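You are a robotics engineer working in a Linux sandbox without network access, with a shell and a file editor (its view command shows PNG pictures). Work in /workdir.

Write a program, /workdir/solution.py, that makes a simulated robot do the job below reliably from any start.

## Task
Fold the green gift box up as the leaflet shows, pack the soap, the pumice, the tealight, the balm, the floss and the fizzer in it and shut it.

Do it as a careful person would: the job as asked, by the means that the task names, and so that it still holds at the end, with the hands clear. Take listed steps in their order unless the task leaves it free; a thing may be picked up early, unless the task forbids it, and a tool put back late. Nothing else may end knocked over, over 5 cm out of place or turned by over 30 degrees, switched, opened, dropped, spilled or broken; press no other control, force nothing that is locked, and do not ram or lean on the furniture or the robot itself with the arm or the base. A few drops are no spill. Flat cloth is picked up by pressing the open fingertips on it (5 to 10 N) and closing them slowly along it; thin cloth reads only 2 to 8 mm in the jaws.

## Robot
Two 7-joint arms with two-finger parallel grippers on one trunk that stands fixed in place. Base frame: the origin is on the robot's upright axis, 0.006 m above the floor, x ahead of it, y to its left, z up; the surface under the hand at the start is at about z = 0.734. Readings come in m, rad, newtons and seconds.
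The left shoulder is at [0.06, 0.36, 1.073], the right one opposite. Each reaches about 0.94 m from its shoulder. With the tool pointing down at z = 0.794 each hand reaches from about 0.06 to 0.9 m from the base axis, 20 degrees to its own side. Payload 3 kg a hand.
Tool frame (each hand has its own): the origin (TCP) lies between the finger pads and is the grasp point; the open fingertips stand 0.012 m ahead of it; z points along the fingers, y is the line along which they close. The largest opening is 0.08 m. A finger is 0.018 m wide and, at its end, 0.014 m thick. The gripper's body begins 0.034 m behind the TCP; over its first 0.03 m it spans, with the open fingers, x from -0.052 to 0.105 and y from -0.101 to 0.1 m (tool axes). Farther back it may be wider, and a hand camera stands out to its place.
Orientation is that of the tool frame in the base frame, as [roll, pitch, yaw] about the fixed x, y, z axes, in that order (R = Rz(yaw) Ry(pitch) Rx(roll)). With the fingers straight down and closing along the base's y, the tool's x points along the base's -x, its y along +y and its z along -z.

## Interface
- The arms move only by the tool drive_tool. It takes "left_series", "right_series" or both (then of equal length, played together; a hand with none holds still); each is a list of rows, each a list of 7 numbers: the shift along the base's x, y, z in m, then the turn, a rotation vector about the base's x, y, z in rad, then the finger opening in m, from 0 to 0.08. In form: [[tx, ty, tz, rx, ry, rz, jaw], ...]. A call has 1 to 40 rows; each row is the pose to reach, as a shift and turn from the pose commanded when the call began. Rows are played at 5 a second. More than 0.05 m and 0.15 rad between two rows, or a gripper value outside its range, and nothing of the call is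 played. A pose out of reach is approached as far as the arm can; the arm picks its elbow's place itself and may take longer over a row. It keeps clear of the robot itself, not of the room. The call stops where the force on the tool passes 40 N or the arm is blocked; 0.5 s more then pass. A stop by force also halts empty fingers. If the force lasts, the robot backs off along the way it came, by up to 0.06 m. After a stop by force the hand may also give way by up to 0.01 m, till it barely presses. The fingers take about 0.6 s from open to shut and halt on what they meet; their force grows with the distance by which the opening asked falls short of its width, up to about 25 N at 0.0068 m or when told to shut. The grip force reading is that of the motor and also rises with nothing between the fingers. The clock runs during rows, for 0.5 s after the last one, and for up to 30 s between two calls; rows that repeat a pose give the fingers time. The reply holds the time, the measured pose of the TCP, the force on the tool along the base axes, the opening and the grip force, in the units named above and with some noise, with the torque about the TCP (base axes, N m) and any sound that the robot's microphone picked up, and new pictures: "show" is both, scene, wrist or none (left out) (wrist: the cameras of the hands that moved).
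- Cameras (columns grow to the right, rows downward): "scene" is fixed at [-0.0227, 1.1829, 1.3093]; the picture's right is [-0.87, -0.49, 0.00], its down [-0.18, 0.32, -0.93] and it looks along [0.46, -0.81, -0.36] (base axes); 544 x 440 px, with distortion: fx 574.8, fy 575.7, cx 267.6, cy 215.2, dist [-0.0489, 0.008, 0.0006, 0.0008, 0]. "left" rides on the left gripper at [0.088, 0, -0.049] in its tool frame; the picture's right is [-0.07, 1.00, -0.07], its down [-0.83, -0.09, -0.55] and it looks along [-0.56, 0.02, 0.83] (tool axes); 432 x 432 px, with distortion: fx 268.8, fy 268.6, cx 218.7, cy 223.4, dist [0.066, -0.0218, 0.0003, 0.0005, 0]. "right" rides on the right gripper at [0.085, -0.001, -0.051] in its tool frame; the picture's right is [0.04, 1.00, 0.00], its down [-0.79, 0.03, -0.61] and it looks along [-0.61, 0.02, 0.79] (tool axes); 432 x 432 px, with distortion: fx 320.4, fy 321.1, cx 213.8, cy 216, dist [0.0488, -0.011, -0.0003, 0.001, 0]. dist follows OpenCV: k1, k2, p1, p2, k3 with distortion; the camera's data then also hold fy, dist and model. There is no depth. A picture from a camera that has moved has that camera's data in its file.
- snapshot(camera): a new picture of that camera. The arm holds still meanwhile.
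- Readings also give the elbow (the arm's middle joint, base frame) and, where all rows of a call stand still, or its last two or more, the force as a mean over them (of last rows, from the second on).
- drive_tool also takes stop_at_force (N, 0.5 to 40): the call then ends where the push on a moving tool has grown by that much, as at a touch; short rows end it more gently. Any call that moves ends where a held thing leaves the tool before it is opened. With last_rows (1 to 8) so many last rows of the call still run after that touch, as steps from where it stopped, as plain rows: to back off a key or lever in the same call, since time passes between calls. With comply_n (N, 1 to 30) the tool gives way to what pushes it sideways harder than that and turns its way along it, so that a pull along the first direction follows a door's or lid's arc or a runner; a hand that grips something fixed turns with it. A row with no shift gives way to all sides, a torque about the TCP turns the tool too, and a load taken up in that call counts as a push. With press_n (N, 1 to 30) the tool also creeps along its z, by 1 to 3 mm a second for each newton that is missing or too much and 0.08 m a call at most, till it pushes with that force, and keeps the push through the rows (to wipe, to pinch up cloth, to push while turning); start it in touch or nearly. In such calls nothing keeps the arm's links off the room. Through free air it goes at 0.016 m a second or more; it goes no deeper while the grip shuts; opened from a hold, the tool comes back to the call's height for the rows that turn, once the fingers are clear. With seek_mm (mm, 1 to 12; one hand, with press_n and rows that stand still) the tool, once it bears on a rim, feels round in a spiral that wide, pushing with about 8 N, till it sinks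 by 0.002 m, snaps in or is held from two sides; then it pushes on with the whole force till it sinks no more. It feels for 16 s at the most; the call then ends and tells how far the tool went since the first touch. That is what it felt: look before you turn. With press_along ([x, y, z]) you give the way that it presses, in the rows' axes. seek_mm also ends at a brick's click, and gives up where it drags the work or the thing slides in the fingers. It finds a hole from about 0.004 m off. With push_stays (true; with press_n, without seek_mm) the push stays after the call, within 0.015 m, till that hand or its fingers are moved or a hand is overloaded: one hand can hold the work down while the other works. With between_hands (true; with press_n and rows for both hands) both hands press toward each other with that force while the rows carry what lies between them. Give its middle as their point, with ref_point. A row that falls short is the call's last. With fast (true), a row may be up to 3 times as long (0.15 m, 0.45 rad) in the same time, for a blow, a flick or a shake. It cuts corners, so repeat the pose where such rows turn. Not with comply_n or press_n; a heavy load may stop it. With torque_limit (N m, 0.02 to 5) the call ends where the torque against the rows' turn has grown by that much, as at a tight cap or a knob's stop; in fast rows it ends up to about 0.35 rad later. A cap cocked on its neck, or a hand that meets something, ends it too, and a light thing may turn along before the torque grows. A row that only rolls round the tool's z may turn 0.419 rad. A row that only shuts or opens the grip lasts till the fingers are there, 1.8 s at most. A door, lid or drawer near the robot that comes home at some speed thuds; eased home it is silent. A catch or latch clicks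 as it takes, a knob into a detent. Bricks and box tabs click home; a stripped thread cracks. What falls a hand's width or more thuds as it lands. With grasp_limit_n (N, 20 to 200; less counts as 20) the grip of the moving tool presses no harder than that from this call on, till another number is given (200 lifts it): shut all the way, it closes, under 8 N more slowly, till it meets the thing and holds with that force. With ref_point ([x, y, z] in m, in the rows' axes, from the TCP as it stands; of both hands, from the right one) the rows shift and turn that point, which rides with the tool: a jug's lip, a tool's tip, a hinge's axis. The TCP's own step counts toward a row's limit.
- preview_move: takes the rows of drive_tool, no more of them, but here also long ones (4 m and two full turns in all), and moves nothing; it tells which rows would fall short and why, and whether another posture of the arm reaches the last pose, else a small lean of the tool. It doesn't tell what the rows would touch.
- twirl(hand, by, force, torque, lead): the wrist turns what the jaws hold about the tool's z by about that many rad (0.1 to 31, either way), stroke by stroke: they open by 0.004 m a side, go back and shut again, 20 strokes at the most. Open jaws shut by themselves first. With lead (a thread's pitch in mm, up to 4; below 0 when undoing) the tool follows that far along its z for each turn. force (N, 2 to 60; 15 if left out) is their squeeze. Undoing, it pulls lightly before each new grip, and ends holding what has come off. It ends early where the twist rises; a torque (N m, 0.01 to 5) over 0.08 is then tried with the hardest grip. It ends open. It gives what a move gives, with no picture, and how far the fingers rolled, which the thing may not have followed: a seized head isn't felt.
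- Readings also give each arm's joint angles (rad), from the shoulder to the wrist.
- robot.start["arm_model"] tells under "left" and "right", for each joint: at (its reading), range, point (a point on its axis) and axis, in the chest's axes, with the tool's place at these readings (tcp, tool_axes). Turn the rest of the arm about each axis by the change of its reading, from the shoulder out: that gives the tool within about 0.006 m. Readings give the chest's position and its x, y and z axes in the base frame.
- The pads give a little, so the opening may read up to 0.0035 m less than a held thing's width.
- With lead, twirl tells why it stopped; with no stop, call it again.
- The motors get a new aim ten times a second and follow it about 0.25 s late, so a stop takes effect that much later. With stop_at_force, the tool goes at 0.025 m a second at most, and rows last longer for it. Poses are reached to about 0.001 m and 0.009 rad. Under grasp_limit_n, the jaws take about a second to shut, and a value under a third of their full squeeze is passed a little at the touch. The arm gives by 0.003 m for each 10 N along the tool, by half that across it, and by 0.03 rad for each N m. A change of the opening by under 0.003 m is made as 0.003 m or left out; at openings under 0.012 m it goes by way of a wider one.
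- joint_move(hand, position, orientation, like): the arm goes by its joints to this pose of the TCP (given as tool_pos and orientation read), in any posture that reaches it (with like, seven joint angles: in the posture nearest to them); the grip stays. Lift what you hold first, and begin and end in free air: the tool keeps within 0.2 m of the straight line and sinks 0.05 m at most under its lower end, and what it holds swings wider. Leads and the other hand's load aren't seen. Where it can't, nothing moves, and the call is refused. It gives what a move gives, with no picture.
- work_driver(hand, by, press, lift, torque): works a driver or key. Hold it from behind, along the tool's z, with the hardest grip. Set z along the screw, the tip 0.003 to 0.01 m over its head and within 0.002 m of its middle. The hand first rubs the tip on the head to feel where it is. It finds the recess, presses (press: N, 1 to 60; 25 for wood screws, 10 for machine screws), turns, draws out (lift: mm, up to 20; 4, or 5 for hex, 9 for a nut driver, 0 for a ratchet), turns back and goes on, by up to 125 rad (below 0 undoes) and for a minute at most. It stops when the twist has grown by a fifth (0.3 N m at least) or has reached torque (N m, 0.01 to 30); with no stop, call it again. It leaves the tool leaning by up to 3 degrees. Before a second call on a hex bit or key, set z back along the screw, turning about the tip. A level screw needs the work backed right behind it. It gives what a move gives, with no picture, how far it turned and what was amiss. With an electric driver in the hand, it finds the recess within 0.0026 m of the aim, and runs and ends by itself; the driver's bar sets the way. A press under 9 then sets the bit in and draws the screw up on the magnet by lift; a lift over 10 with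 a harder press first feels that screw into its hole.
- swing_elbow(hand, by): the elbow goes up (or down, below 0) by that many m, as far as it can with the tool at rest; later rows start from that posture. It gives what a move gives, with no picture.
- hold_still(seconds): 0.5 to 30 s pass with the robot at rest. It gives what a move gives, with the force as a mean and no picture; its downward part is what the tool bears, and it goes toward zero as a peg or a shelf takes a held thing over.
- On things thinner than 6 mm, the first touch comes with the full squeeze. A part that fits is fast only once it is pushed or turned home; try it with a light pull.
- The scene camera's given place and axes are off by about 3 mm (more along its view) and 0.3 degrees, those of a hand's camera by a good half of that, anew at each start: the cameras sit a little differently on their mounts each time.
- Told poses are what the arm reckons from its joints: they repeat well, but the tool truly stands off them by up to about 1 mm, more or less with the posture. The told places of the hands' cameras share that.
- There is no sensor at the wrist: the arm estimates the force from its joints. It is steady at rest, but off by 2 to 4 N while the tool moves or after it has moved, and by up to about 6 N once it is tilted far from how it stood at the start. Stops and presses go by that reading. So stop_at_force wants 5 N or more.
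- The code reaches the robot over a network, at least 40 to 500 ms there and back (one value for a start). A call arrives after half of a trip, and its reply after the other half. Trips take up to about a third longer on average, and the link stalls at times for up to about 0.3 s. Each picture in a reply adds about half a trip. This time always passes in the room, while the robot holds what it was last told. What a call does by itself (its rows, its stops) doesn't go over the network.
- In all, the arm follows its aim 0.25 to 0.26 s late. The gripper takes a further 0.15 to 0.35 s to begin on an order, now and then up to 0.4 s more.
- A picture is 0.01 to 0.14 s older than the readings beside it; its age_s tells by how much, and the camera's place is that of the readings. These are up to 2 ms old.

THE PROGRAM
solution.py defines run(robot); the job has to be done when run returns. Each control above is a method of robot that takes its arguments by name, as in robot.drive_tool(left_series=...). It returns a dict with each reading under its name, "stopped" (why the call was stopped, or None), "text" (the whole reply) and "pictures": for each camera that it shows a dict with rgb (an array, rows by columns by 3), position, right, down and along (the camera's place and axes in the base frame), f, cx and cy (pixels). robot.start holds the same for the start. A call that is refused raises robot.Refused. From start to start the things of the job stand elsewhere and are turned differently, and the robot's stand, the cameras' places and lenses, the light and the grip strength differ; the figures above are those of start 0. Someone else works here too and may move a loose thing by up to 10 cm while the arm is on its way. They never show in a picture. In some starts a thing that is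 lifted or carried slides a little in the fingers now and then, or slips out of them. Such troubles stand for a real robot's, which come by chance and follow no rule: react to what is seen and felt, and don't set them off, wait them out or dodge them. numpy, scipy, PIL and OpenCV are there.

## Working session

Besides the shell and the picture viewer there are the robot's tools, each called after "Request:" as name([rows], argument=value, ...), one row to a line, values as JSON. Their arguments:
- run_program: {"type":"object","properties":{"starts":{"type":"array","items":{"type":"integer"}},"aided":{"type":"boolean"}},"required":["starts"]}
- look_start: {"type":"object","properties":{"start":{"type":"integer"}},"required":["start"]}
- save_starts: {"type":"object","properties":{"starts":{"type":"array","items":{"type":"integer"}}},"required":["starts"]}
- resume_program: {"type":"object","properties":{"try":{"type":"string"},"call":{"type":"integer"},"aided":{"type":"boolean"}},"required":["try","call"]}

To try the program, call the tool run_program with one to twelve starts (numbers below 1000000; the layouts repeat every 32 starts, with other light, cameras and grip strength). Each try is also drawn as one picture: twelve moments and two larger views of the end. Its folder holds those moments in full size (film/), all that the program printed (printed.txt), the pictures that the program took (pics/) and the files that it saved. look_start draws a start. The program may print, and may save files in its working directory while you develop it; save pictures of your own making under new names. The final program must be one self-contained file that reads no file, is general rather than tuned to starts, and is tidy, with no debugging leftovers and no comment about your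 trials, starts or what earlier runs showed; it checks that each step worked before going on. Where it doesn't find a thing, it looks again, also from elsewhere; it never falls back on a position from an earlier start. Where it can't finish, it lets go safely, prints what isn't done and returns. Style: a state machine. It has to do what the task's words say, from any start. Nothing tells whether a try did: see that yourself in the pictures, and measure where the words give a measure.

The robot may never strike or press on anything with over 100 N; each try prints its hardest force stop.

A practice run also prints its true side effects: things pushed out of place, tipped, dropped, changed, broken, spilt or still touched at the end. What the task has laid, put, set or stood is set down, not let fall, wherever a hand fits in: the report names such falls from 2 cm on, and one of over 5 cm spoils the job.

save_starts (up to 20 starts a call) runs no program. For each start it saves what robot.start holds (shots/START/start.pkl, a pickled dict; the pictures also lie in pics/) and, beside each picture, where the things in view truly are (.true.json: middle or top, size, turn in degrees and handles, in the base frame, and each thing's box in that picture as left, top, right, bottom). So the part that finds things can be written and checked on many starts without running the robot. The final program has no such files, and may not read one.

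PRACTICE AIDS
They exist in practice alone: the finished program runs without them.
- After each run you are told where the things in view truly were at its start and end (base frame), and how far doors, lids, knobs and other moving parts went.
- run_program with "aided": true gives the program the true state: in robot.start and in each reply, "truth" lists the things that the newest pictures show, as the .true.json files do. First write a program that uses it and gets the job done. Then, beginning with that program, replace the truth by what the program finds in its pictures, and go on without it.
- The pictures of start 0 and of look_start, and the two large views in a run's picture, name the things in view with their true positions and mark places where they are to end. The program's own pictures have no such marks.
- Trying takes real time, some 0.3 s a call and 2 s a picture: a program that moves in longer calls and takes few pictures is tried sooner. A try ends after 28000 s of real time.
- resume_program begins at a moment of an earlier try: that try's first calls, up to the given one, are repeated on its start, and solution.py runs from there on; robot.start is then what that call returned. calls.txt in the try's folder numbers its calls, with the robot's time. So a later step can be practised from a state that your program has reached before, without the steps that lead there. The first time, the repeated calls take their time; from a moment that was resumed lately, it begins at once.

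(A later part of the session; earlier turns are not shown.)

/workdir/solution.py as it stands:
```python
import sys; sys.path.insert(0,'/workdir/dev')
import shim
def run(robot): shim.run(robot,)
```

```bash
cd /workdir; cat src/a_geometry.py src/d_arms.py
```

```text
"""Fold the green gift box, pack the six things in it and shut it.

Lengths are in mm and angles in degrees. The box's own frame has its origin on the table under
the middle of its floor, x to the right and y toward the lid. A hand's pose is the vector
[x, y, z, heading, tilt, roll, jaw]; the heading is the side on which its camera stands.
"""
import copy
import itertools
import re
from collections import Counter
from contextlib import suppress
from dataclasses import dataclass, replace

import cv2
import numpy as np
from scipy.ndimage import map_coordinates
from scipy.optimize import minimize
from scipy.spatial import ConvexHull
from scipy.spatial.transform import Rotation

SIDE = {-1: 'left', 1: 'right'}
FLIP = np.diag([1.0, -1.0, -1.0])
TIP, HALF, THICK = 12.0, 8.7, 13.5      # a fingertip's lead on the TCP, half width and thickness
REACH = 785                             # how far from its shoulder an upright hand works
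WEIGHTS = (1, 2.5, 1.5)                 # how much brightness, red to green and green to blue count in an edge


class Trouble(Exception):
    """A step went wrong and may be tried again."""


class GiveUp(Exception):
    """The job can't be finished."""


# ---------------------------------------------------------------- geometry

def vec(*values):
    return np.array(values, float)


def unit(v):
    return v / np.linalg.norm(v, axis=-1, keepdims=True)


def cosd(angle):
    return np.cos(np.radians(angle))


def sind(angle):
    return np.sin(np.radians(angle))


def wrap(angle, period=360):
    return (angle + period / 2) % period - period / 2


def rz(angle):
    c, s = cosd(angle), sind(angle)
    return np.array([[c, -s, 0], [s, c, 0], [0, 0, 1]])


def axes(q):
    """The tool's axes in a pose."""
    return Rotation.from_euler('ZYX', q[3:6], degrees=True).as_matrix() @ FLIP


def angles(tool_axes, near):
    """Heading (the one nearest to `near`), tilt and roll of these tool axes."""
    heading, tilt, roll = Rotation.from_matrix(tool_axes @ FLIP).as_euler('ZYX', degrees=True)
    return near + wrap(heading - near), tilt, roll


def pose(point, heading=180, tilt=0, roll=0, jaw=0, at=(0, 0, TIP)):
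    """The pose that puts the tool's point `at` on `point`."""
    q = vec(0, 0, 0, heading, tilt, roll, jaw)
    q[:3] = np.asarray(point) - axes(q) @ at
    return q


def shifted(q, shift):
    return np.r_[q[:3] + shift, q[3:]]


def opened(q, jaw):
    return np.r_[q[:6], np.clip(jaw, 0, 80)]


def raised(q, z):
    return shifted(q, (0, 0, max(z - q[2], 0)))


def swung(q, point, axis, angle):
    """The pose turned about a line."""
    turn = Rotation.from_rotvec(np.radians(angle) * axis).as_matrix()
    return np.r_[point + turn @ (q[:3] - point), angles(turn @ axes(q), q[3]), q[6]]


def from_shoulder(k, point):
    return np.r_[point[:2] - (60, -360 * k), 0]


def nearer_hand(place):
    return min(SIDE, key=lambda k: np.linalg.norm(from_shoulder(k, place)))


def leaned(k, q, point):
    """The pose, leaned about the point toward the shoulder as far as the arm's reach needs."""
    axis = unit(np.cross(from_shoulder(k, q), (0, 0, 1)))
    for angle in range(0, 41, 2):
        lean = swung(q, point, axis, angle)
        if np.linalg.norm(from_shoulder(k, lean[:3] - 207 * axes(lean)[:, 2])) < REACH:
            break
    return lean


def finger(q, sign, rise=0):
    """Points round one finger, that far up from its tip."""
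    corners = [(x, sign * (q[6] / 2 + y), TIP - rise) for x in (-HALF, 0, HALF) for y in (0, THICK + 0.35 * rise)]
    return q[:3] + np.array(corners) @ axes(q).T


class Frame:
    """A frame that lies on the table."""

    def __init__(self, origin, yaw):
        self.origin, self.yaw, self.turn = np.array(origin, float), yaw, rz(yaw)

    def point(self, x, y, z=0):
        return self.origin + self.turn @ vec(x, y, z)

    def local(self, points):
        return (points - self.origin) @ self.turn

    def toward(self, other, share):
        return Frame(self.origin + share * (other.origin - self.origin),
                     self.yaw + share * wrap(other.yaw - self.yaw))

    def side(self, k, x, y, z, tilt=0, jaw=0, at=(0, 0, TIP), roll=0, swing=0):
        """A pose of the hand on side k (-1 left, 1 right), mirrored for the left one.

        Unswung, the camera points outward; `at` is (outward, toward the lid, along the fingers).
        """
        heading = 180 + wrap(self.yaw + 90) + k * (90 + swing)
        return pose(self.point(k * x, y, z), heading, tilt, k * roll, jaw, (at[0], -k * at[1], at[2]))


def robust_step(misfit, guess, spread, noise):
    """A better guess, with little heed to misfits beyond the noise; `spread` is how far it is apt to lie from 0."""
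    now = misfit(guess)
    slopes = np.column_stack([misfit(guess + nudge) - now for nudge in 0.01 * np.eye(len(guess))]) / 0.01
    step, prior = np.zeros(len(guess)), (3 / spread) ** 2
    for scale in noise * np.geomspace(3, 1, 12):
        weighted = slopes.T / (1 + ((now + slopes @ step) / scale) ** 2)
        step = -np.linalg.solve(weighted @ slopes + np.diag(prior), weighted @ now + prior * guess)
    return guess + step


def read(image, pixels, order=1):
    return map_coordinates(image, [pixels[..., 1], pixels[..., 0]], order=order, mode='nearest')


class View:
    """A picture from a hand's camera, less the part that its fingers hide."""

    def __init__(self, picture, hand, shift=0):
        self.eye = 1000 * np.asarray(picture['position'], float) + shift
        self.axes = np.column_stack([picture['right'], picture['down'], picture['along']])
        self.focal = vec(picture['f'], picture.get('fy', picture['f']))
        self.centre = vec(picture['cx'], picture['cy'])
        self.dist = picture.get('dist', np.zeros(5))
        r, g, b = np.moveaxis(np.log(cv2.GaussianBlur(np.float32(picture['rgb']), (0, 0), 0.7) + 10), 2, 0)
        flanks = [(8, sign * (hand[6] / 2 + y), z) for sign in (-1, 1) for y in (10, 12) for z in (-10, -13, -16)]
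        white = self.project(hand[:3] + flanks @ axes(hand).T)      # the fingers' pale flanks show the colour cast
        self.colour = np.dstack([image - np.median(read(image, white)) for image in ((r + g) / 2, r - g, g - b)])
        self.clear = np.ones(r.shape, np.uint8)
        for sign in (-1, 1):
            outline = self.project(np.r_[finger(hand, sign, -2), finger(hand, sign, 45)])
            cv2.fillConvexPoly(self.clear, cv2.convexHull(np.int32(outline)), 0)
        self.clear = cv2.erode(self.clear, np.ones((13, 13)), borderValue=0)
        card = np.median(np.r_[(g - r)[(g - r > 0.14) & (g - b > 0.05)], np.full(500, 0.36)])
        greenness = np.minimum(g - r - 0.45 * card, g - b + 0.2) / (0.4 * card)
        self.green = np.float32(np.clip(greenness, -1, 1) * self.clear)
        self.green_shape = cv2.morphologyEx(self.green, cv2.MORPH_CLOSE, np.ones((7, 7)))[::2, ::2]

    def corrected(self, error):
        """The view with its camera shifted (three lengths) and turned (three angles) in its own axes."""
        view = copy.copy(self)
        view.eye = self.eye + self.axes @ error[:3]
        view.axes = self.axes @ Rotation.from_rotvec(error[3:], degrees=True).as_matrix()
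        return view

    def project(self, points):
        seen = (points - self.eye) @ self.axes
        x, y = np.moveaxis(np.clip(seen[..., :2] / np.maximum(seen[..., 2:], 1), -1.3, 1.3), -1, 0)
        k1, k2, p1, p2, k3 = self.dist
        r = x * x + y * y
        gain = 1 + r * (k1 + r * (k2 + r * k3))
        return self.centre + self.focal * np.stack(
            [x * gain + 2 * p1 * x * y + p2 * (r + 2 * x * x),
             y * gain + 2 * p2 * x * y + p1 * (r + 2 * y * y)], -1)

    def shows(self, pixels):
        return read(self.clear, pixels, order=0) > 0

    def plan(self, image, xs, ys, z):
        """The image laid out on a level plane (rows along x), and where it is known."""
        x, y = np.meshgrid(xs, ys, indexing='ij')
        pixels = self.project(np.dstack([x, y, np.full(x.shape, z)])).astype(np.float32)
        return (cv2.remap(image, pixels, None, cv2.INTER_LINEAR, borderMode=cv2.BORDER_REPLICATE),
                self.shows(pixels))


def find_table_edge(groups, z, nearest, farthest):
    """The frame on the table's front edge: the line that is an edge in each group of views."""
    xs, ys = np.arange(180, 680, 1.5), np.arange(-540, 541, 6.0)
    slopes = np.tan(np.radians(np.arange(-12, 12.1, 0.2)))
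    rows = np.arange(len(xs))[:, None] + slopes[:, None, None] * ys / 1.5
    columns = np.broadcast_to(np.arange(len(ys)), rows.shape)
    score = (xs > nearest) & (xs < farthest)
    for group in groups:
        total, count = 0, 0
        for view in group:
            image, known = view.plan(view.colour, xs, ys, z)
            rise = np.linalg.norm(np.gradient(cv2.GaussianBlur(image, (0, 0), 1.5), axis=0) * WEIGHTS, axis=2)
            total, count = total + np.tanh(rise / 0.05) * known, count + known
        total, count = (map_coordinates(np.float32(a), [rows, columns], order=1).sum(2) for a in (total, count))
        score = score * (total + 8) / (count + 30)
    slope, row = np.unravel_index(score.argmax(), score.shape)
    return Frame((xs[row], 0, z), -90 - np.degrees(np.arctan(slopes[slope])))


# ---------------------------------------------------------------- moving

# Joint angles with the hand 420 and 670 from the shoulder. Wide elbows keep the wrists apart and off their
# straight position while both hands work on the box; with the elbows up, a hand turns and reaches farthest.
ELBOWS_WIDE = vec(-63, 55, 101, 145, -61, 67, -11), vec(-31, 57, 72, 94, -56, 73, -38)
ELBOWS_UP = vec(25, -12, 10, 150, 0, 40, -55), vec(18, 28, 5, 98, 0, 54, -65)


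class Arms:
    """Both arms, known by their sides k, and the pose that each was last told."""

    def __init__(self, robot):
        self.robot, self.reply, self.sounds, self.postures = robot, robot.start, '', ELBOWS_UP
        self.load = None    # while a thing is carried: the hand, the thing and the pose in which it was taken
        self.camera_errors, self.wide_errors = dict.fromkeys(SIDE, np.zeros(6)), dict.fromkeys(SIDE, np.zeros(3))
        self.aim = dict.fromkeys(SIDE, pose((0, 0, 0), jaw=80))
        self.aim = {k: self.measured(k) for k in SIDE}
        views = {k: View(robot.start['pictures'][side], self.aim[k]) for k, side in SIDE.items()}
        self.mounts = {k: ((views[k].eye - q[:3]) @ axes(q), axes(q).T @ views[k].axes) for k, q in self.aim.items()}

    def error(self, k):
        return self.wide_errors[k] * (self.postures is ELBOWS_WIDE)

    def correct(self, k, error):
        """Note that, with wide elbows, the hand stands this far from where it is reckoned to."""
        self.wide_errors[k], self.aim[k] = self.wide_errors[k] + error, shifted(self.aim[k], error)

    def measured(self, k):
        place, turn, width = (np.asarray(self.reply[f'{SIDE[k]}_{name}'])
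                              for name in ('tool_pos', 'orientation', 'width'))
        turn = Rotation.from_euler('xyz', turn).as_matrix()
        return np.r_[1000 * place + self.error(k), angles(turn, self.aim[k][3]), 1000 * width]

    def held_up(self, k):
        """How far something keeps the hand above its aim."""
        return self.measured(k)[2] - self.aim[k][2]

    def facing(self, k, eye, target, down=(1, 0, 0)):
        """The pose in which the hand's camera looks from `eye` at `target`."""
        along = unit(np.subtract(target, eye))
        right = unit(np.cross(down, along))
        place, camera_axes = self.mounts[k]
        return pose(eye, *angles(np.c_[right, np.cross(along, right), along] @ camera_axes.T, 180), 80, place)

    def rows(self, stages, step, turn):
        rows = [self.aim]
        for goals in stages:
            last = rows[-1]
            ways = [np.abs(q - last[k]) for k, q in goals.items()]
            length = max(max(np.linalg.norm(w[:3]) / step, np.hypot(w[3] + w[5], w[4]) / turn) for w in ways)
            count = int(length - 1e-6) + 1
            rows += [{k: opened(last[k] + (q - last[k]) * n / count, q[6]) for k, q in goals.items()}
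                     for n in range(1, count + 1)]
        return rows[1:]

    def go(self, paths, step=30, turn=8, wait=0, **options):
        """Lead the hands through their poses together, by `step` mm and `turn` degrees a row at most."""
        paths = {k: np.atleast_2d(path) for k, path in paths.items()}
        rows = self.rows([{k: path[min(i, len(path) - 1)] for k, path in paths.items()}
                          for i in range(max(map(len, paths.values())) + wait)], step, turn)
        while rows:
            aims = dict(self.aim)
            try:
                self.play(rows[:40], options)
                rows = rows[40:]
            except Trouble as trouble:
                slip = re.search(r'row (\d+).*left the tool', str(trouble))
                if self.load or not slip:       # card may slide from between the fingers, a thing may not
                    raise
                rows = self.rows([aims | row for row in rows[int(slip[1]) - 1:]], step, turn)

    def play(self, rows, options):
        def change(start, q):
            turn = Rotation.from_matrix(axes(q) @ axes(start).T).as_rotvec()
            return np.r_[(q - start)[:3] / 1000, turn, q[6] / 1000].tolist()

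        series = {f'{SIDE[k]}_series': [change(self.aim[k], row[k]) for row in rows] for k in rows[0]}
        self.order('drive_tool', rows[-1], **series, **options)

    def order(self, control, goals, **arguments):
        try:
            self.reply = getattr(self.robot, control)(**arguments)
        except self.robot.Refused as refusal:
            raise Trouble(refusal) from None
        self.aim.update(goals)
        self.sounds += str(self.reply.get('heard', ''))
        if self.reply['stopped'] or 'out of reach' in self.reply['text']:
            self.aim = {k: opened(self.measured(k), self.aim[k][6]) for k in SIDE}
            raise Trouble(self.reply['stopped'] or 'a pose is out of reach')

    def travel(self, goals, z, **options):
        """Rise to this height, cross over and come down on the goals."""
        self.go({k: [raised(self.aim[k], z), raised(goal, z), goal] for k, goal in goals.items()}, 36, **options)

    def settle(self, goals, z, postures=None):
        """Travel to goals that lie in free air, and there take up these postures or regain the last ones."""
        with suppress(Trouble):
            self.travel(goals, z)
        postures = self.postures = postures or self.postures
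        for k, q in goals.items():
            like = postures[0] + (postures[1] - postures[0]) * (np.linalg.norm(from_shoulder(k, q)) - 420) / 250
            off = np.degrees(self.reply[f'{SIDE[k]}_joint angles']) - like
            if abs(off[1]) > 8 or np.abs(off).max() > 30 or not np.allclose(self.aim[k][:6], q[:6]):
                self.take_posture(k, q, like)

    def take_posture(self, k, q, like):
        """Go to the pose by the joints; where the arm finds no way, change the posture by halves."""
        place, turn = (q[:3] - self.error(k)) / 1000, Rotation.from_matrix(axes(q)).as_euler('xyz')
        for share in (1, 1, 0.5, 1, 0.5, 1):
            joints = share * np.radians(like) + (1 - share) * np.asarray(self.reply[f'{SIDE[k]}_joint angles'])
            with suppress(Trouble):
                self.order('joint_move', {k: opened(q, self.aim[k][6])}, hand=SIDE[k], position=place.tolist(),
                           orientation=turn.tolist(), like=joints.tolist())
                if share == 1:
                    return
        raise Trouble(f'the {SIDE[k]} arm finds no way into its posture')

    def look(self, sides=SIDE):
        pictures = {k: self.robot.snapshot(camera=SIDE[k])['pictures'][SIDE[k]] for k in sides}
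        return [View(pictures[k], self.measured(k), self.error(k)).corrected(self.camera_errors[k]) for k in sides]
```

```bash
cd /workdir; cat src/b_box.py; sed -n 1,195p src/e_strokes.py
```

```text
# ---------------------------------------------------------------- seeing the box

class Panel:
    """One convex piece of the 3 mm card as it lies in the flat blank; its first edge is its crease."""

    def __init__(self, parent, corners, creases=(0,)):
        self.parent = parent
        self.corners = np.c_[np.array(corners, float), np.zeros(len(corners))]
        steps = np.roll(self.corners, -1, 0) - self.corners
        outward = unit(np.cross(steps, (0, 0, 1)))
        outward *= np.sign(outward[0] @ (self.corners[0] - self.corners.mean(0)))
        self.axis = np.cross((0, 0, 1), outward[0])
        self.solid = np.r_[self.corners + (0, 0, 1.5), self.corners - (0, 0, 1.5)]
        self.normals = np.r_[outward, [(0, 0, 1), (0, 0, -1)]]
        self.offsets = np.r_[np.sum(outward * self.corners, 1), 1.5, 1.5]
        self.is_green = np.r_[np.isin(np.arange(len(corners)), creases), True, True]
        counts = np.maximum(np.linalg.norm(steps, axis=1) // 4, 1).astype(int)
        edge = np.repeat(np.arange(len(corners)), counts)
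        share = np.concatenate([(np.arange(n) + 0.5) / n for n in counts])
        self.rim = self.corners[edge] + share[:, None] * steps[edge]
        self.rim_along, self.rim_out = unit(steps)[edge], outward[edge]

    def hit(self, eye, rays):
        """How far along each ray it meets the card, and whether the card is green there."""
        slope = rays @ self.normals.T + 1e-9
        reach = (self.offsets - self.normals @ eye) / slope
        entry = np.where(slope < 0, reach, -np.inf)
        met = entry.max(1) < np.where(slope > 0, reach, np.inf).min(1)
        return np.where(met, entry.max(1), np.inf), met & self.is_green[entry.argmax(1)]


def cut_blank():
    def strip(parent, y0, y1, half0, half1, creases=(0, 2)):
        return Panel(parent, [(-half0, y0), (half0, y0), (half1, y1), (-half1, y1)], creases)

    panels = {'floor': strip(None, -64, 64, 91.5, 91.5, range(4)),
              'front': strip('floor', -64, -102, 92.5, 92.5),
              'top': strip('front', -102, -109, 88, 88),
              'inner': strip('top', -109, -144, 88, 85.5, (0,)),
              'back': strip('floor', 64, 102, 91.5, 91.5),
              'lid': strip('back', 102, 220.3, 86.7, 86.7, range(4)),
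              'flap': strip('lid', 220.3, 249, 81, 70.5, (0,))}
    for k, side in SIDE.items():
        for name, parent, corners, creases in (
                ('side', 'floor', [(91.5, -61), (91.5, 61), (128.5, 61), (128.5, -61)], (0, 1, 3)),
                ('front ear', f'{side} side', [(95, -61), (126.7, -61), (126.7, -89), (117.5, -109), (95, -109)], (0,)),
                ('back ear', f'{side} side', [(95, 61), (126.7, 61), (126.7, 87), (117.5, 106), (95, 106)], (0,)),
                ('wing', 'lid', [(86.7, 107.5), (86.7, 213), (116, 202), (116, 141), (108, 126), (99, 114)], (0,))):
            panels[f'{side} {name}'] = Panel(parent, np.array(corners) * (k, 1), creases)
    return panels


PANELS = cut_blank()


class Box(Frame):
    """The box's place on the table and the angle of each crease."""

    def __init__(self, origin, yaw, folds=None):
        super().__init__(origin, yaw)
        self.folds = dict(folds or dict.fromkeys(PANELS, 0.0))

    def changed(self, names, change):
        """The box after a change of x, y, z, yaw and the named creases."""
        folds = {name: self.folds[name] + by for name, by in zip(names, change[4:])}
        return Box(self.origin + change[:3], self.yaw + change[3], self.folds | folds)

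    def folded(self, folds):
        return Box(self.origin, self.yaw, self.folds | folds)

    def is_begun(self):
        return any(self.folds.values())

    def lid_turn(self):
        return self.folds['back'] + self.folds['lid']

    def overbend(self):
        """How far its creases are beyond the angles at which card can rest."""
        return sum(max(-8 - angle, 0, angle - 112) for angle in self.folds.values())

    def frames(self):
        """The turn and shift that carry each panel from the flat blank into the room."""
        frames = {None: (self.turn, self.origin + (0, 0, 1.5))}
        turns = Rotation.from_rotvec([p.axis * self.folds[n] for n, p in PANELS.items()], degrees=True)
        for (name, panel), fold in zip(PANELS.items(), turns.as_matrix()):
            turn, shift = frames[panel.parent]
            frames[name] = turn @ fold, shift + turn @ (panel.corners[0] - fold @ panel.corners[0])
        del frames[None]
        return frames

    def solids(self):
        return [PANELS[name].solid @ turn.T + shift for name, (turn, shift) in self.frames().items()]

    def distance(self, points):
        """How far the points lie outside of it, seen from above."""
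        hulls = [ConvexHull(solid[:, :2]).equations for solid in self.solids()]
        return np.min([np.max(points[..., :2] @ hull[:, :2].T + hull[:, 2], -1) for hull in hulls], 0)

    def cover(self, views):
        """How much more green than other ground the box's shape covers in the views."""
        solids, total = self.solids(), 0
        ends = np.cumsum([len(solid) for solid in solids])[:-1]
        for view in views:
            mask = np.zeros(view.green_shape.shape, np.uint8)
            for pixels in np.split(np.int32(8 * view.project(np.concatenate(solids))), ends):
                cv2.fillConvexPoly(mask, cv2.convexHull(pixels), 1, shift=4)
            total += view.green_shape[mask > 0].sum()
        return total

    def edges(self, view, names=PANELS):
        """Where the view should show green ending: rim points by panel, pixels, outward normals."""
        frames, owners, rims, points, steps = self.frames(), [], [], [], []
        for name in names:
            panel, (turn, shift) = PANELS[name], frames[name]
            eye = (view.eye - shift) @ turn
            rim = panel.rim + (0, 0, 1.5 * np.sign(eye[2]))
            step = unit(np.cross(rim - eye, panel.rim_along))
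            step *= np.sign(np.sum(step * panel.rim_out, 1, keepdims=True) + 1e-9)
            owners += [name] * len(rim)
            rims.append(rim)
            points.append(rim @ turn.T + shift)
            steps.append(step @ turn.T)
        owners, rims, points, steps = np.array(owners), *map(np.concatenate, (rims, points, steps))
        rays = np.r_[points - 1.3 * steps, points + 1.3 * steps] - view.eye
        reach, green = map(np.array, zip(*(PANELS[name].hit((view.eye - shift) @ turn, rays @ turn)
                                           for name, (turn, shift) in frames.items())))
        first = reach.argmin(0)
        inside, outside = np.split(green[first, np.arange(len(rays))], 2)
        pixels = view.project(points)
        keep = inside & ~outside & (np.array(list(frames))[first[:len(points)]] == owners) & view.shows(pixels)
        return ({name: rims[keep & (owners == name)] for name in names}, pixels[keep],
                unit(view.project((points + steps)[keep]) - pixels[keep]))

    def support(self, views, names=PANELS):
        """The share of these panels' expected edges that the views bear out."""
        gaps = np.concatenate([edge_gaps(view, *self.edges(view, names)[1:], 2.0) for view in views])
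        return np.isfinite(gaps).sum() / (len(gaps) + 4)

    def matches(self, view, reach):
        """Rim points by panel, the pixels at which the view shows them, and the edges' normals."""
        rims, pixels, normals = self.edges(view)
        return rims, pixels + edge_gaps(view, pixels, normals, reach)[:, None] * normals, normals

    def misfit(self, views, matches):
        frames, parts = self.frames(), []
        for view, (rims, found, normals) in zip(views, matches):
            points = np.concatenate([rim @ frames[name][0].T + frames[name][1] for name, rim in rims.items()])
            parts.append(np.nan_to_num(np.sum((view.project(points) - found) * normals, 1)))
        return np.concatenate(parts)

    def snapped(self, views, names=(), z_spread=0.01):
        """The box with its place and the named creases fitted to the nearest edges."""
        spread = np.r_[30, 30, z_spread, np.full(1 + len(names), 30)]
        return self.changed(names, adjust(lambda by: (self.changed(names, by), views), spread))

    def fitted(self, views, names=()):
        """The box that fits the views, searched for from this one."""
        box, best = self, self.cover(views)
        outer = [name for name in names if 'ear' not in name]
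        for size in (8, 4, 2):
            moves = np.diag(size * np.r_[1, 1, 0, 0.5, np.ones(len(outer))])
            for _ in range(12):
                before = best
                for move in np.r_[moves, -moves]:
                    trial = box.changed(outer, move)
                    cover = trial.cover(views)
                    if cover > best + 5 and trial.overbend() <= box.overbend():
                        box, best = trial, cover
                if best == before:
                    break
        box = box.snapped(views, outer)
        for name in names:
            if name.startswith(('left', 'right', 'flap')):
                trials = [box.folded({name: angle}) for angle in range(-48 if 'ear' in name else 0, 109, 3)]
                box = max(trials, key=lambda t: t.support(views, [name]) - abs(t.folds[name] - self.folds[name]) / 400)
        return box.snapped(views, names)

    def merit(self, views):
        return self.cover(views) * (1 + self.support(views))

    def found_in(self, views):
        """A box of this shape anywhere in these views of the table, roughly; or None."""
        xs, ys, z = np.arange(150, 1100, 4.0), np.arange(-750, 750, 4.0), self.origin[2]
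        plans = [view.plan(view.green, xs, ys, z + 3) for view in views]
        green = np.float32(sum(image * known for image, known in plans) / (0.01 + sum(known for _, known in plans)))
        found = []
        for yaw in range(-180, 180, 4):
            shape = np.zeros((141, 141), np.float32)
            for solid in Box((0, 0, 0), yaw, self.folds).solids():
                cv2.fillConvexPoly(shape, cv2.convexHull(np.int32(np.round(solid[:, 1::-1] / 4 + 70))), 1)
            match = cv2.filter2D(green, -1, shape / shape.sum(), borderType=cv2.BORDER_CONSTANT)
            row, column = np.unravel_index(match.argmax(), match.shape)
            found.append((match.max(), xs[row], ys[column], yaw))
        score, x, y, yaw = max(found)
        return Box((x, y, z), yaw, self.folds) if score > 0.5 else None


def edge_gaps(view, pixels, normals, reach):
    """How far along each normal green ends in the picture; nan where it doesn't within reach."""
    steps = np.arange(-reach, reach + 0.1, 0.5)
    green = read(view.green, pixels[:, None] + steps[:, None] * normals[:, None])
    before, after = green[:, :-1], green[:, 1:]
    gaps = np.where((before > 0) & (after <= 0), steps[:-1] + 0.5 * before / np.maximum(before - after, 1e-6), np.inf)
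    gaps = gaps[np.arange(len(gaps)), np.abs(gaps).argmin(1)]
    return np.where(np.isfinite(gaps), gaps, np.nan)


def adjust(scene, spread):
    """The values for which the box and the views that `scene` makes of them agree best."""
    guess = np.zeros(len(spread))
    for reach in (11, 7, 4, 3):
        box, views = scene(guess)
        matches = [box.matches(view, reach) for view in views]
        guess = robust_step(lambda by: Box.misfit(*scene(by), matches), guess, spread, reach / 4)
    return guess


def camera_errors(blank, views):
    """How far each hand's camera is off its told place, from views (left, right, left ...) of the flat blank."""
    def scene(guess):
        errors = np.split(guess, [6, 12])
        return blank.changed((), errors[2]), [view.corrected(errors[i % 2]) for i, view in enumerate(views)]

    spread = np.r_[np.tile([2, 2, 3, 0.2, 0.2, 0.2], 2), 30, 30, 0.2, 30]
    return dict(zip(SIDE, np.split(adjust(scene, spread), [6, 12])))


def hand_error(blank, view):
    """How far a hand is off its reckoned place, from its view of the flat blank."""
    error = adjust(lambda by: (blank, [view.corrected(by)]), vec(9, 9, 9, 0.01, 0.01, 0.01))
    if blank.support([view.corrected(error)]) < 0.5:
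        raise Trouble('the box is no longer where it was')
    return view.axes @ error[:3]


# ---------------------------------------------------------------- strokes on the box

INNER_EDGE, OUTER_EDGE = (-HALF, 0, TIP), (HALF, 0, TIP)    # of the fingertips
SQUEEZES = 24, 27                                           # how far each hand pushes its wing in, try by try


def clamp(frame, k, x, y, z, tilt=0):
    """A hand's pose against the box's side, leaned inward if it is far away."""
    for lean in range(0, 25, 2):
        q = frame.side(k, x, y, z + 2 * HALF * sind(max(tilt - lean, -1.3)), tilt - lean, at=INNER_EDGE)
        if np.linalg.norm(from_shoulder(k, q[:3] - 207 * axes(q)[:, 2])) < REACH:
            break
    return q


def side_grip(box, frame, k, gap, z=0, share=1):
    """Hand k beside the box that lies in this frame: z higher than in the grip, and by this share of the way round."""
    about = -1 if abs(wrap(box.yaw + 90)) > 100 else 1
    frame, fold = Frame(frame.origin, share * wrap(frame.yaw + 90 * about) - 90), box.folds[f'{SIDE[about * k]} side']
    y = 45 if min(box.folds['left side'], box.folds['right side']) > 60 else 25 * about    # raised sides are slippery,
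    if fold > 60:                                                                          # so push on the back ears
        return clamp(frame, k, 93 + gap + max(gap, 0), y, 2.5 + z, 2)
    return clamp(frame, k, 91.5 + 37 * cosd(fold) + gap, y, 1.5 + z)


def come_beside(arms, box):
    """Bring the hands over either side of the box, by an arc that keeps the arms apart."""
    arms.go({k: [side_grip(box, box, k, 12, 130, 0.5), side_grip(box, box, k, 8, 60)] for k in SIDE})


def feel_beside(arms, box):
    """Touch the table beside the box, to learn the hands' exact heights."""
    for z, step in ((5, 12), (-4.5, 1.6)):
        arms.go({k: side_grip(box, box, k, 8, z) for k in SIDE}, step, wait=1)
    for k in SIDE:
        if abs(3 - arms.held_up(k)) < 2:
            arms.correct(k, vec(0, 0, 3 - arms.held_up(k)))


def slide(arms, box, way):
    """Take the box between both hands and slide it through these frames."""
    for gap, z, step in ((8, 6, 12), (8, 0, 2), (-1.8, 0, 3)):
        arms.go({k: side_grip(box, way[0], k, gap, z) for k in SIDE}, step)
    arms.go({k: [side_grip(box, frame, k, -1.8) for frame in way] for k in SIDE}, 11, 3.5, wait=1)
    arms.go({k: side_grip(box, way[-1], k, 7, 1.5) for k in SIDE}, 5)
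    arms.go({k: [side_grip(box, way[-1], k, 9, 60), side_grip(box, way[-1], k, 12, 130, 0.5)] for k in SIDE})


def raise_side(arms, box, k, seconds):
    """Lift a side from under the table's edge and crease it well past upright."""
    def under(reach, z, y=-52, tilt=30):
        return box.side(k, 91.5 + reach, y, z, tilt, at=(-HALF, 0, 3))

    def lifting(angle, y=-52):
        return under(37 * cosd(angle) + 1.5 * sind(angle), 37 * sind(angle), y)

    def pushing(angle, tilt=8, radius=29):
        c, s = cosd(angle), sind(angle)
        return box.side(k, 91.5 + radius * c + 1.5 * s, -10, 1.5 + radius * s - 1.5 * c, tilt, at=INNER_EDGE)

    def holding(z):
        return box.side(-k, 42, 40, z, 13, 30, OUTER_EDGE)

    arms.go({-k: [holding(60), holding(7)], k: [under(50, 60, tilt=12), under(50, 10)]}, 20)
    arms.go({-k: holding(-5), k: under(50, 0)}, 2.5)
    arms.go({k: [*map(lifting, range(0, 71, 10)), lifting(85, -30), pushing(112, 25), pushing(125, 15)]}, 5, 4)
    arms.go({k: [pushing(140), pushing(162)]}, 2, 4, wait=5 * seconds)
    arms.go({k: [pushing(140), pushing(115, radius=31), pushing(100, radius=55)]}, 8)
    arms.go({-k: holding(60), k: pushing(90, radius=80)}, 20)


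def fold_ears(arms, box, k, ends):
    """Sweep a side's ears (-1 the front one, 1 the back one) round until they lie against it."""
    def holding(z):
        return box.side(-k, 60, 5, z, 5, 30, OUTER_EDGE)

    def sweep(end, angle, radius, corner, z, x=93):
        c, s = cosd(angle), sind(angle)
        return box.side(k, x - radius * s + 1.5 * c, end * (61 + radius * c + 1.5 * s), z, 8,
                        at=(corner * HALF, -19 * end, -4))

    arms.go({-k: [holding(60), holding(7)], k: sweep(ends[0], 0, 24, -1, 80, 140)})
    arms.go({-k: holding(-3)}, 2.5)
    for end in ends:
        arms.go({k: [sweep(end, 0, 24, -1, z, 140) for z in (80, 32)]}, 20)
        arms.go({k: [sweep(end, *stage) for stage in (
            (0, 36, -1, 32), (30, 38, -1, 32), (60, 37, -1, 33), (90, 35, -1, 35),
            (105, 19, 1, 36), (125, 27, 1, 35), (145, 31, 1, 34), (160, 32, 1, 34))]}, 8, wait=12)
        arms.go({k: [sweep(end, *stage) for stage in ((120, 33, 1, 34), (80, 33, 1, 38), (70, 35, 1, 80))]}, 12)
    arms.go({-k: holding(60)}, 20)


def front_grip(box, k, z=12, jaw=0, y=-60.5):
    return box.side(k, 62, y, z, 11, jaw)


def roll_front(arms, box, k):
    """Raise the front wall, roll its top and inner wall over the ears and down inside, and pinch them together."""
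    def holding(z):
        return box.side(-k, 36, 86, z, 6, 80, OUTER_EDGE)

    def under(y, z, x=87, tilt=35):
        return box.side(k, x, y, z, tilt, 36, (-HALF, 36.4, -2))

    def behind(wall, top, radius, gap=1.5):
        c, s = cosd(wall + top), sind(wall + top)
        y, z = -64 - 38 * cosd(wall) - radius * c - gap * s, 1.5 + 38 * sind(wall) + radius * s - gap * c
        return box.side(k, 50, y, z, 10, 40, (0, 20 + THICK, TIP))

    def cupping(wall, jaw=80, roll=30, gap=1.5, up=0):
        return box.side(k, 54, -64 - 38 * cosd(wall) - gap, max(1.5 + 38 * sind(wall), 15) + up, 10, jaw,
                        (0, -jaw / 2, TIP - 6), roll)

    def over(angle):
        c, s = cosd(angle), sind(angle)
        return box.side(k, 54 + angle / 10, -57 + 25 * c + 1.5 * s, 41 - 25 * s + 1.5 * c, 10, 40, (0, 20, TIP))

    def astride(inner, jaw, z=5):
        return front_grip(box, k, z, jaw, inner - jaw / 2)

    wall, creased = box.folds['front'], box.folds['top'] + box.folds['inner'] > 60
    approach = ([cupping(wall, gap=9, up=up) for up in (60, 5)] if creased else
                [under(-128, 80, 110, 15), under(-128, 10, 110)])
    arms.go({-k: [holding(60), holding(7)], k: approach}, 20)
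    arms.go({-k: holding(-5)}, 2.5)
    if creased:
        closing = [cupping(90, jaw, 34) for jaw in range(72, 31, -8)]
        arms.go({k: [*map(cupping, np.linspace(wall, 90, 6)), *closing]}, 4, wait=1)
        arms.go({k: cupping(90, 32, 15)}, 3, 4)
    else:
        arms.go({k: [under(-128, -1, 110), *(under(*yz) for yz in (
            (-128, -1), (-126, 22), (-113, 44), (-95, 58), (-78, 63), (-62, 64)))]}, 6, wait=12)
        arms.go({k: [under(-95, 58), under(-118, 45), under(-150, 45, 90), behind(30, 0, 35, 8)]}, 11)
        arms.go({k: [behind(60, 0, 35), behind(90, 0, 35, 5), behind(90, 20, 35), behind(90, 45, 36),
                     behind(90, 70, 40), over(0)]}, 3, 4)
    arms.go({k: [*map(over, (25, 50, 70)), astride(-42, 40, 10)]}, 3, 4)
    arms.go({k: [astride(-40, jaw) for jaw in (40, 36, 32, 28, 25)]}, 4, wait=1)
    arms.go({-k: holding(60)}, 15)
    for inner, jaw in ((-45.5, 20), (-49.5, 16), (-53.5, 12), (-57.5, 6)):
        arms.go({k: astride(inner, jaw)}, 3, wait=2)


def straddle_front(arms, box, k):
    """Set the fingers astride a front wall that is rolled already."""
    arms.go({k: front_grip(box, k, 70, 34)})
    arms.go({k: front_grip(box, k, 5, 34)}, 12)
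    arms.go({k: front_grip(box, k, 5, 13)}, wait=3)


def lock_front(arms, box, k):
    """With the double wall pinched so that its tabs meet their slots, press them home."""
    def pressing(z):
        return box.side(-k, 62, -58, z, 13, at=(0, 7, TIP))

    arms.go({-k: [pressing(70), pressing(50)], k: front_grip(box, k, 5)}, 15)
    arms.go({-k: pressing(34)}, 2.5, wait=2)
    arms.go({k: front_grip(box, k, 5, 13)}, wait=3)
    if 'click' not in arms.sounds:
        arms.go({-k: pressing(31)}, 1, wait=8)
    arms.go({-k: [pressing(48), pressing(70)], k: [front_grip(box, k, z, 30) for z in (5, 70)]}, 8)


def take_front(arms, box, k, other, z=12):
    """Pinch the front wall with hand k, while the other hand goes to its pose."""
    arms.go({k: [front_grip(box, k, 70, 30), front_grip(box, k, z, 30)], -k: other}, 20)
    arms.go({k: [front_grip(box, k, z, 14), front_grip(box, k, z)]}, wait=4)


def leave_front(arms, box, k, z=12):
    arms.go({k: front_grip(box, k, z, 30)}, wait=3)
    arms.go({k: front_grip(box, k, 70, 30)}, 20)


def draw(arms, box, way):
    """Take the box by the top of its front wall, clear of the lid and the things, and draw it through these frames."""
    k = -1 if wrap(box.yaw + 90) > 0 else 1
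    aside = way[-1].side(-k, 300, 50, 195, 0, 80)
    arms.go({k: [front_grip(box, k, z, 30, -105) for z in (195, 70)], -k: aside}, 20)
    take_front(arms, box, k, aside, 26)
    arms.go({k: [front_grip(frame, k, 26) for frame in way]}, 8, 3, wait=1)
    leave_front(arms, way[-1], k, 26)


def crease_wing(arms, box, k):
    """Stand the back wall and lid up, pinch a wing and turn it inward."""
    def under(angle, x=100, tilt=35, jaw=80, radius=126):
        y, z = 65.5 + radius * cosd(angle), radius * sind(angle) - 21.5
        return box.side(k, x, y, z, tilt, jaw, (-HALF, jaw / 2, TIP))

    def pinching(angle, jaw=0, back=0):
        x, y = 86.7 + 9 * cosd(angle), 64 - 9 * sind(angle)
        return box.side(k, x, y, 117, 25, jaw, (-HALF, 0, TIP + back), swing=-angle)

    back = box.folds['back']
    take_front(arms, box, -k, box.side(k, 160, 110, 130, 20, 80))
```

```bash
cd /workdir; for d in runs/095_*; do echo == $d; grep -A1 "saw flos" $d/log.txt | tail -2 | cut -c1-160; grep -E "^(pack|shut_lid|check_lid|raise|turn_ears|fold_front|crease|feel|find|check_).*:|Stopped|The box is" $d/log.txt | cut -c1-150; done
```

```text
== runs/095_start1026
  saw flos 0.96 e[ 1.3 -0.2] 0 w-1 
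  slot [0. 0.] room 2.7
raise_sides: stopped in row 4 (left hand): the held thing left the tool; the commanded pose is now the measured one
The box is folded, packed and shut.
== runs/095_start1043
  saw flos 0.84 e[-0.5  0.2] -1 w-0 
  slot [ 1. -0.] room 3.7
pack: stopped in row 6 (left hand): the held thing left the tool; the commanded pose is now the measured one
The box is folded, packed and shut.
== runs/095_start1044
  saw flos 0.86 e[-0.5  0.4] -0 w-1 
  slot [ 1. -0.] room 3.7
The box is folded, packed and shut.
== runs/095_start1045
  saw flos 0.84 e[-1.5 -0. ] -0 w0 
  slot [ 0. -1.] room 3.1
The box is folded, packed and shut.
== runs/095_start1046
  saw flos 0.90 e[-0.6  0.8] 0 w-0 
  slot [ 0. -1.] room 1.5
pack: the thing has left the fingers
pack: stopped in row 14 (right hand): the held thing left the tool; the commanded pose is now the measured one
pack: stopped in row 4 (left hand): the held thing left the tool; the commanded pose is now the measured one
The box is folded, packed and shut.
== runs/095_start1049
  saw flos 0.78 e[ 0.5 -1.2] -0 w-1 
  slot [0. 0.] room 3.5
The box is folded, packed and shut.
== runs/095_start1052
  saw flos 0.92 e[-0.1  0.8] 0 w-1 
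  slot [ 0. -0.] room 2.5
The box is folded, packed and shut.
== runs/095_start1053
  saw flos 0.94 e[ 0.3 -1.1] 0 w-1 
  slot [0. 0.] room 4.0
pack: stopped in row 15 (left hand): the held thing left the tool; the commanded pose is now the measured one
The box is folded, packed and shut.
== runs/095_start1054
  saw flos 0.91 e[ 0.1 -0.5] 0 w-1 
  slot [0. 0.] room 3.9
raise_sides: stopped in row 6 (right hand): the held thing left the tool; the commanded pose is now the measured one
The box is folded, packed and shut.
== runs/095_start1055
  saw flos 0.84 e[ 0.3 -0.6] 0 w0 
  slot [0. 0.] room 4.9
raise_sides: the pumice is not in the grip as it should be
The box is folded, packed and shut.
```

```bash
cd /workdir; dev/mk; cp dev/main.py solution.py; cp dev/main.py dev/final096.py; md5sum solution.py; awk 'length>120' solution.py; python -m pyflakes solution.py 2>&1 | head; python -c "import solution"; grep -nE "open\(|pickle|truth|import (os|sys)" solution.py
```

```text
19689222177138c37f9fe33c84c16566  solution.py
python3.13: No module named pyflakes
```

Request:
run_program(starts=[2001,2004,2007,2010,2013,2016,2019,2022,2025,2028,2031,2034])

```text
start 2001: the program ran to its end; ended at 811 s after 388 calls; force stops 0; side effects: none; picture: runs/096_start2001/film.png
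truly, at the start (base frame, m): green gift box middle [0.569, -0.122, 0.749], turned -115.0 degrees; soap middle [0.525, 0.188, 0.757], turned -48.0 degrees; green gift box inside top [0.57, -0.122, 0.75], turned -115.0 degrees; pumice middle [0.657, 0.094, 0.757], turned 162.0 degrees; tealight middle [0.518, -0.451, 0.755], turned -109.0 degrees; balm middle [0.643, -0.445, 0.756], turned -27.0 degrees; floss middle [0.766, 0.099, 0.757], turned 136.0 degrees; fizzer middle [0.534, -0.382, 0.758], turned -7.0 degrees; green gift box right back ear middle [0.597, -0.256, 0.749], turned to 0.0 degrees (shut 90.0, open 0.0); green gift box right lid wing middle [0.675, -0.282, 0.749], turned to 0.0 degrees (shut 90.0, open 0.0); green gift box right side middle [0.522, -0.222, 0.749], turned to 0.0 degrees (shut 90.0, open 0.0); green gift box right front ear middle [0.446, -0.186, 0.749], turned to -0.0 degrees (shut 90.0, open 0.0); green gift box back wall middle [0.644, -0.157, 0.749], turned to -0.0 degrees (shut 90.0, open 0.0); green gift box lid middle [0.715, -0.189, 0.749], turned to -0.0 degrees (shut 90.0, open 0.0); green gift box lid flap middle [0.782, -0.22, 0.749], turned to 0.0 degrees (shut 90.0, open 0.0)
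truly, at the end (base frame, m): green gift box inside top [0.57, 0.001, 0.75], turned -93.0 degrees; green gift box left lid wing middle [0.578, 0.089, 0.774], turned to 87.4 degrees (shut 90.0, open 0.0); green gift box right lid wing middle [0.568, -0.086, 0.774], turned to 87.3 degrees (shut 90.0, open 0.0); green gift box left side middle [0.574, 0.092, 0.768], turned to 91.2 degrees (shut 90.0, open 0.0); green gift box right side middle [0.563, -0.09, 0.768], turned to 90.7 degrees (shut 90.0, open 0.0); green gift box lid middle [0.576, 0.001, 0.788], turned to 92.5 degrees (shut 90.0, open 0.0); green gift box back wall middle [0.634, -0.002, 0.768], turned to 86.5 degrees (shut 90.0, open 0.0); green gift box wall top middle [0.507, 0.005, 0.787], turned to 90.3 degrees (shut 90.0, open 0.0); green gift box lid flap middle [0.516, 0.005, 0.774], turned to 86.4 degrees (shut 90.0, open 0.0); green gift box inner wall middle [0.511, 0.005, 0.768], turned to 88.7 degrees (shut 90.0, open 0.0); green gift box front wall middle [0.504, 0.005, 0.768], turned to 89.2 degrees (shut 90.0, open 0.0)
truly, parts that move: green gift box right back ear turns from 90 (shut) to 0 (open) degrees: 0 at the start, -62.7 to 152.9 on the way, 89.3 at the end; green gift box right lid wing turns from 90 (shut) to 0 (open) degrees: 0 at the start, -0.2 to 102.8 on the way, 87.3 at the end; green gift box right side turns from 90 (shut) to 0 (open) degrees: 0 at the start, 0 to 155.4 on the way, 90.7 at the end; green gift box right front ear turns from 90 (shut) to 0 (open) degrees: -0 at the start, -62.7 to 158.9 on the way, 89.5 at the end; green gift box back wall turns from 90 (shut) to 0 (open) degrees: -0 at the start, -0.1 to 90.6 on the way, 86.5 at the end; green gift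 box lid turns from 90 (shut) to 0 (open) degrees: -0 at the start, -0.3 to 92.5 on the way, 92.5 at the end; green gift box lid flap turns from 90 (shut) to 0 (open) degrees: 0 at the start, -13.3 to 106 on the way, 86.4 at the end; green gift box left lid wing turns from 90 (shut) to 0 (open) degrees: 0 at the start, 0 to 108.3 on the way, 87.4 at the end
The box is folded, packed and shut.

start 2004: the program ran to its end; ended at 926 s after 390 calls; force stops 0; side effects: none; picture: runs/096_start2004/film.png
truly, at the start (base frame, m): green gift box middle [0.527, -0.048, 0.746], turned -103.0 degrees; soap middle [0.483, -0.313, 0.753], turned 163.0 degrees; green gift box inside top [0.529, -0.049, 0.748], turned -103.0 degrees; pumice middle [0.649, -0.24, 0.754], turned 141.0 degrees; tealight middle [0.515, 0.183, 0.752], turned 81.0 degrees; balm middle [0.489, 0.355, 0.754], turned 45.0 degrees; floss middle [0.464, -0.232, 0.753], turned -71.0 degrees; fizzer middle [0.46, 0.12, 0.754], turned -156.0 degrees; green gift box right back ear middle [0.582, -0.175, 0.746], turned to 0.0 degrees (shut 90.0, open 0.0); green gift box right lid wing middle [0.663, -0.184, 0.746], turned to 0.0 degrees (shut 90.0, open 0.0); green gift box right side middle [0.502, -0.156, 0.746], turned to 0.0 degrees (shut 90.0, open 0.0); green gift box left side middle [0.553, 0.059, 0.746], turned to 0.0 degrees (shut 90.0, open 0.0); green gift box left front ear middle [0.471, 0.079, 0.746], turned to 0.0 degrees (shut 90.0, open 0.0); green gift box lid middle [0.684, -0.086, 0.746], turned to -0.0 degrees (shut 90.0, open 0.0); green gift box back wall middle [0.608, -0.068, 0.746], turned to -0.0 degrees (shut 90.0, open 0.0); green gift box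 left back ear middle [0.633, 0.04, 0.746], turned to 0.0 degrees (shut 90.0, open 0.0)
truly, at the end (base frame, m): green gift box middle [0.52, 0.006, 0.746], turned -92.0 degrees; green gift box inside top [0.522, 0.006, 0.748], turned -92.0 degrees; green gift box left lid wing middle [0.528, 0.094, 0.771], turned to 87.6 degrees (shut 90.0, open 0.0); green gift box right lid wing middle [0.522, -0.081, 0.771], turned to 87.5 degrees (shut 90.0, open 0.0); green gift box left side middle [0.523, 0.097, 0.766], turned to 91.5 degrees (shut 90.0, open 0.0); green gift box right side middle [0.517, -0.085, 0.766], turned to 91.5 degrees (shut 90.0, open 0.0); green gift box lid middle [0.527, 0.006, 0.785], turned to 92.6 degrees (shut 90.0, open 0.0); green gift box back wall middle [0.585, 0.004, 0.766], turned to 86.5 degrees (shut 90.0, open 0.0); green gift box wall top middle [0.459, 0.009, 0.784], turned to 93.3 degrees (shut 90.0, open 0.0); green gift box lid flap middle [0.467, 0.008, 0.772], turned to 86.3 degrees (shut 90.0, open 0.0); green gift box inner wall middle [0.463, 0.008, 0.765], turned to 85.6 degrees (shut 90.0, open 0.0); green gift box front wall middle [0.456, 0.009, 0.766], turned to 89.2 degrees (shut 90.0, open 0.0); leaflet middle [0.989, 0.099, 0.878], turned -83.0 degrees
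truly, parts that move: green gift box right back ear turns from 90 (shut) to 0 (open) degrees: 0 at the start, -64.8 to 154.6 on the way, 89.3 at the end; green gift box right lid wing turns from 90 (shut) to 0 (open) degrees: 0 at the start, -0.2 to 104 on the way, 87.5 at the end; green gift box right side turns from 90 (shut) to 0 (open) degrees: 0 at the start, 0 to 156.1 on the way, 91.5 at the end; green gift box left side turns from 90 (shut) to 0 (open) degrees: 0 at the start, 0 to 155.9 on the way, 91.5 at the end; green gift box left front ear turns from 90 (shut) to 0 (open) degrees: 0 at the start, -64.2 to 162.6 on the way, 89.5 at the end; green gift box lid turns from 90 (shut) to 0 (open) degrees: -0 at the start, -0 to 92.6 on the way, 92.6 at the end; green gift box back wall turns from 90 (shut) to 0 (open) degrees: -0 at the start, -0.1 to 90.7 on the way, 86.5 at the end; green gift box left back ear turns from 90 (shut) to 0 (open) degrees: 0 at the start, -64.1 to 153.5 on the way, 89.3 at the end
The box is folded, packed and shut.

start 2007: the program ran to its end; ended at 935 s after 397 calls; force stops 0; side effects: none; picture: runs/096_start2007/film.png
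truly, at the start (base frame, m): green gift box middle [0.595, -0.038, 0.735], turned -104.0 degrees; soap middle [0.716, -0.231, 0.743], turned -61.0 degrees; green gift box inside top [0.597, -0.038, 0.737], turned -104.0 degrees; pumice middle [0.52, -0.222, 0.743], turned -34.0 degrees; tealight middle [0.505, 0.289, 0.742], turned 49.0 degrees; balm middle [0.519, -0.28, 0.743], turned -177.0 degrees; floss middle [0.412, 0.207, 0.742], turned -145.0 degrees; fizzer middle [0.709, 0.106, 0.743], turned 34.0 degrees; green gift box right back ear middle [0.649, -0.164, 0.735], turned to 0.0 degrees (shut 90.0, open 0.0); green gift box right side middle [0.569, -0.145, 0.735], turned to 0.0 degrees (shut 90.0, open 0.0); green gift box right lid wing middle [0.73, -0.174, 0.735], turned to 0.0 degrees (shut 90.0, open 0.0); green gift box right front ear middle [0.487, -0.125, 0.735], turned to 0.0 degrees (shut 90.0, open 0.0); green gift box back wall middle [0.676, -0.057, 0.735], turned to -0.0 degrees (shut 90.0, open 0.0); green gift box left front ear middle [0.539, 0.09, 0.735], turned to 0.0 degrees (shut 90.0, open 0.0); green gift box left side middle [0.621, 0.07, 0.735], turned to 0.0 degrees (shut 90.0, open 0.0); green gift box lid middle [0.752, -0.076, 0.735], turned to -0.0 degrees (shut 90.0, open 0.0)
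truly, at the end (base frame, m): green gift box middle [0.491, -0.004, 0.735], turned -86.0 degrees; green gift box inside top [0.493, -0.004, 0.737], turned -86.0 degrees; green gift box left lid wing middle [0.489, 0.084, 0.76], turned to 87.4 degrees (shut 90.0, open 0.0); green gift box right lid wing middle [0.502, -0.091, 0.76], turned to 87.5 degrees (shut 90.0, open 0.0); green gift box left side middle [0.485, 0.087, 0.754], turned to 91.0 degrees (shut 90.0, open 0.0); green gift box right side middle [0.497, -0.095, 0.754], turned to 91.4 degrees (shut 90.0, open 0.0); green gift box lid middle [0.498, -0.003, 0.774], turned to 92.6 degrees (shut 90.0, open 0.0); green gift box back wall middle [0.556, 0.001, 0.754], turned to 86.5 degrees (shut 90.0, open 0.0); green gift box wall top middle [0.43, -0.008, 0.773], turned to 93.7 degrees (shut 90.0, open 0.0); green gift box lid flap middle [0.438, -0.008, 0.76], turned to 86.2 degrees (shut 90.0, open 0.0); green gift box inner wall middle [0.434, -0.008, 0.754], turned to 85.2 degrees (shut 90.0, open 0.0); green gift box front wall middle [0.427, -0.008, 0.754], turned to 89.2 degrees (shut 90.0, open 0.0); leaflet middle [0.956, 0.03, 0.866], turned -86.0 degrees
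truly, parts that move: green gift box right back ear turns from 90 (shut) to 0 (open) degrees: 0 at the start, -62.9 to 160.7 on the way, 89.3 at the end; green gift box right side turns from 90 (shut) to 0 (open) degrees: 0 at the start, 0 to 155.5 on the way, 91.4 at the end; green gift box right lid wing turns from 90 (shut) to 0 (open) degrees: 0 at the start, 0 to 103.7 on the way, 87.5 at the end; green gift box right front ear turns from 90 (shut) to 0 (open) degrees: 0 at the start, -63 to 163.5 on the way, 89.5 at the end; green gift box back wall turns from 90 (shut) to 0 (open) degrees: -0 at the start, -0.1 to 90.7 on the way, 86.5 at the end; green gift box left front ear turns from 90 (shut) to 0 (open) degrees: 0 at the start, -66.6 to 159.9 on the way, 89.5 at the end; green gift box left side turns from 90 (shut) to 0 (open) degrees: 0 at the start, 0 to 156.7 on the way, 91 at the end; green gift box lid turns from 90 (shut) to 0 (open) degrees: -0 at the start, -0.3 to 92.6 on the way, 92.6 at the end
The box is folded, packed and shut.

start 2010: the program ran to its end; ended at 849 s after 379 calls; force stops 0; side effects: none; picture: runs/096_start2010/film.png
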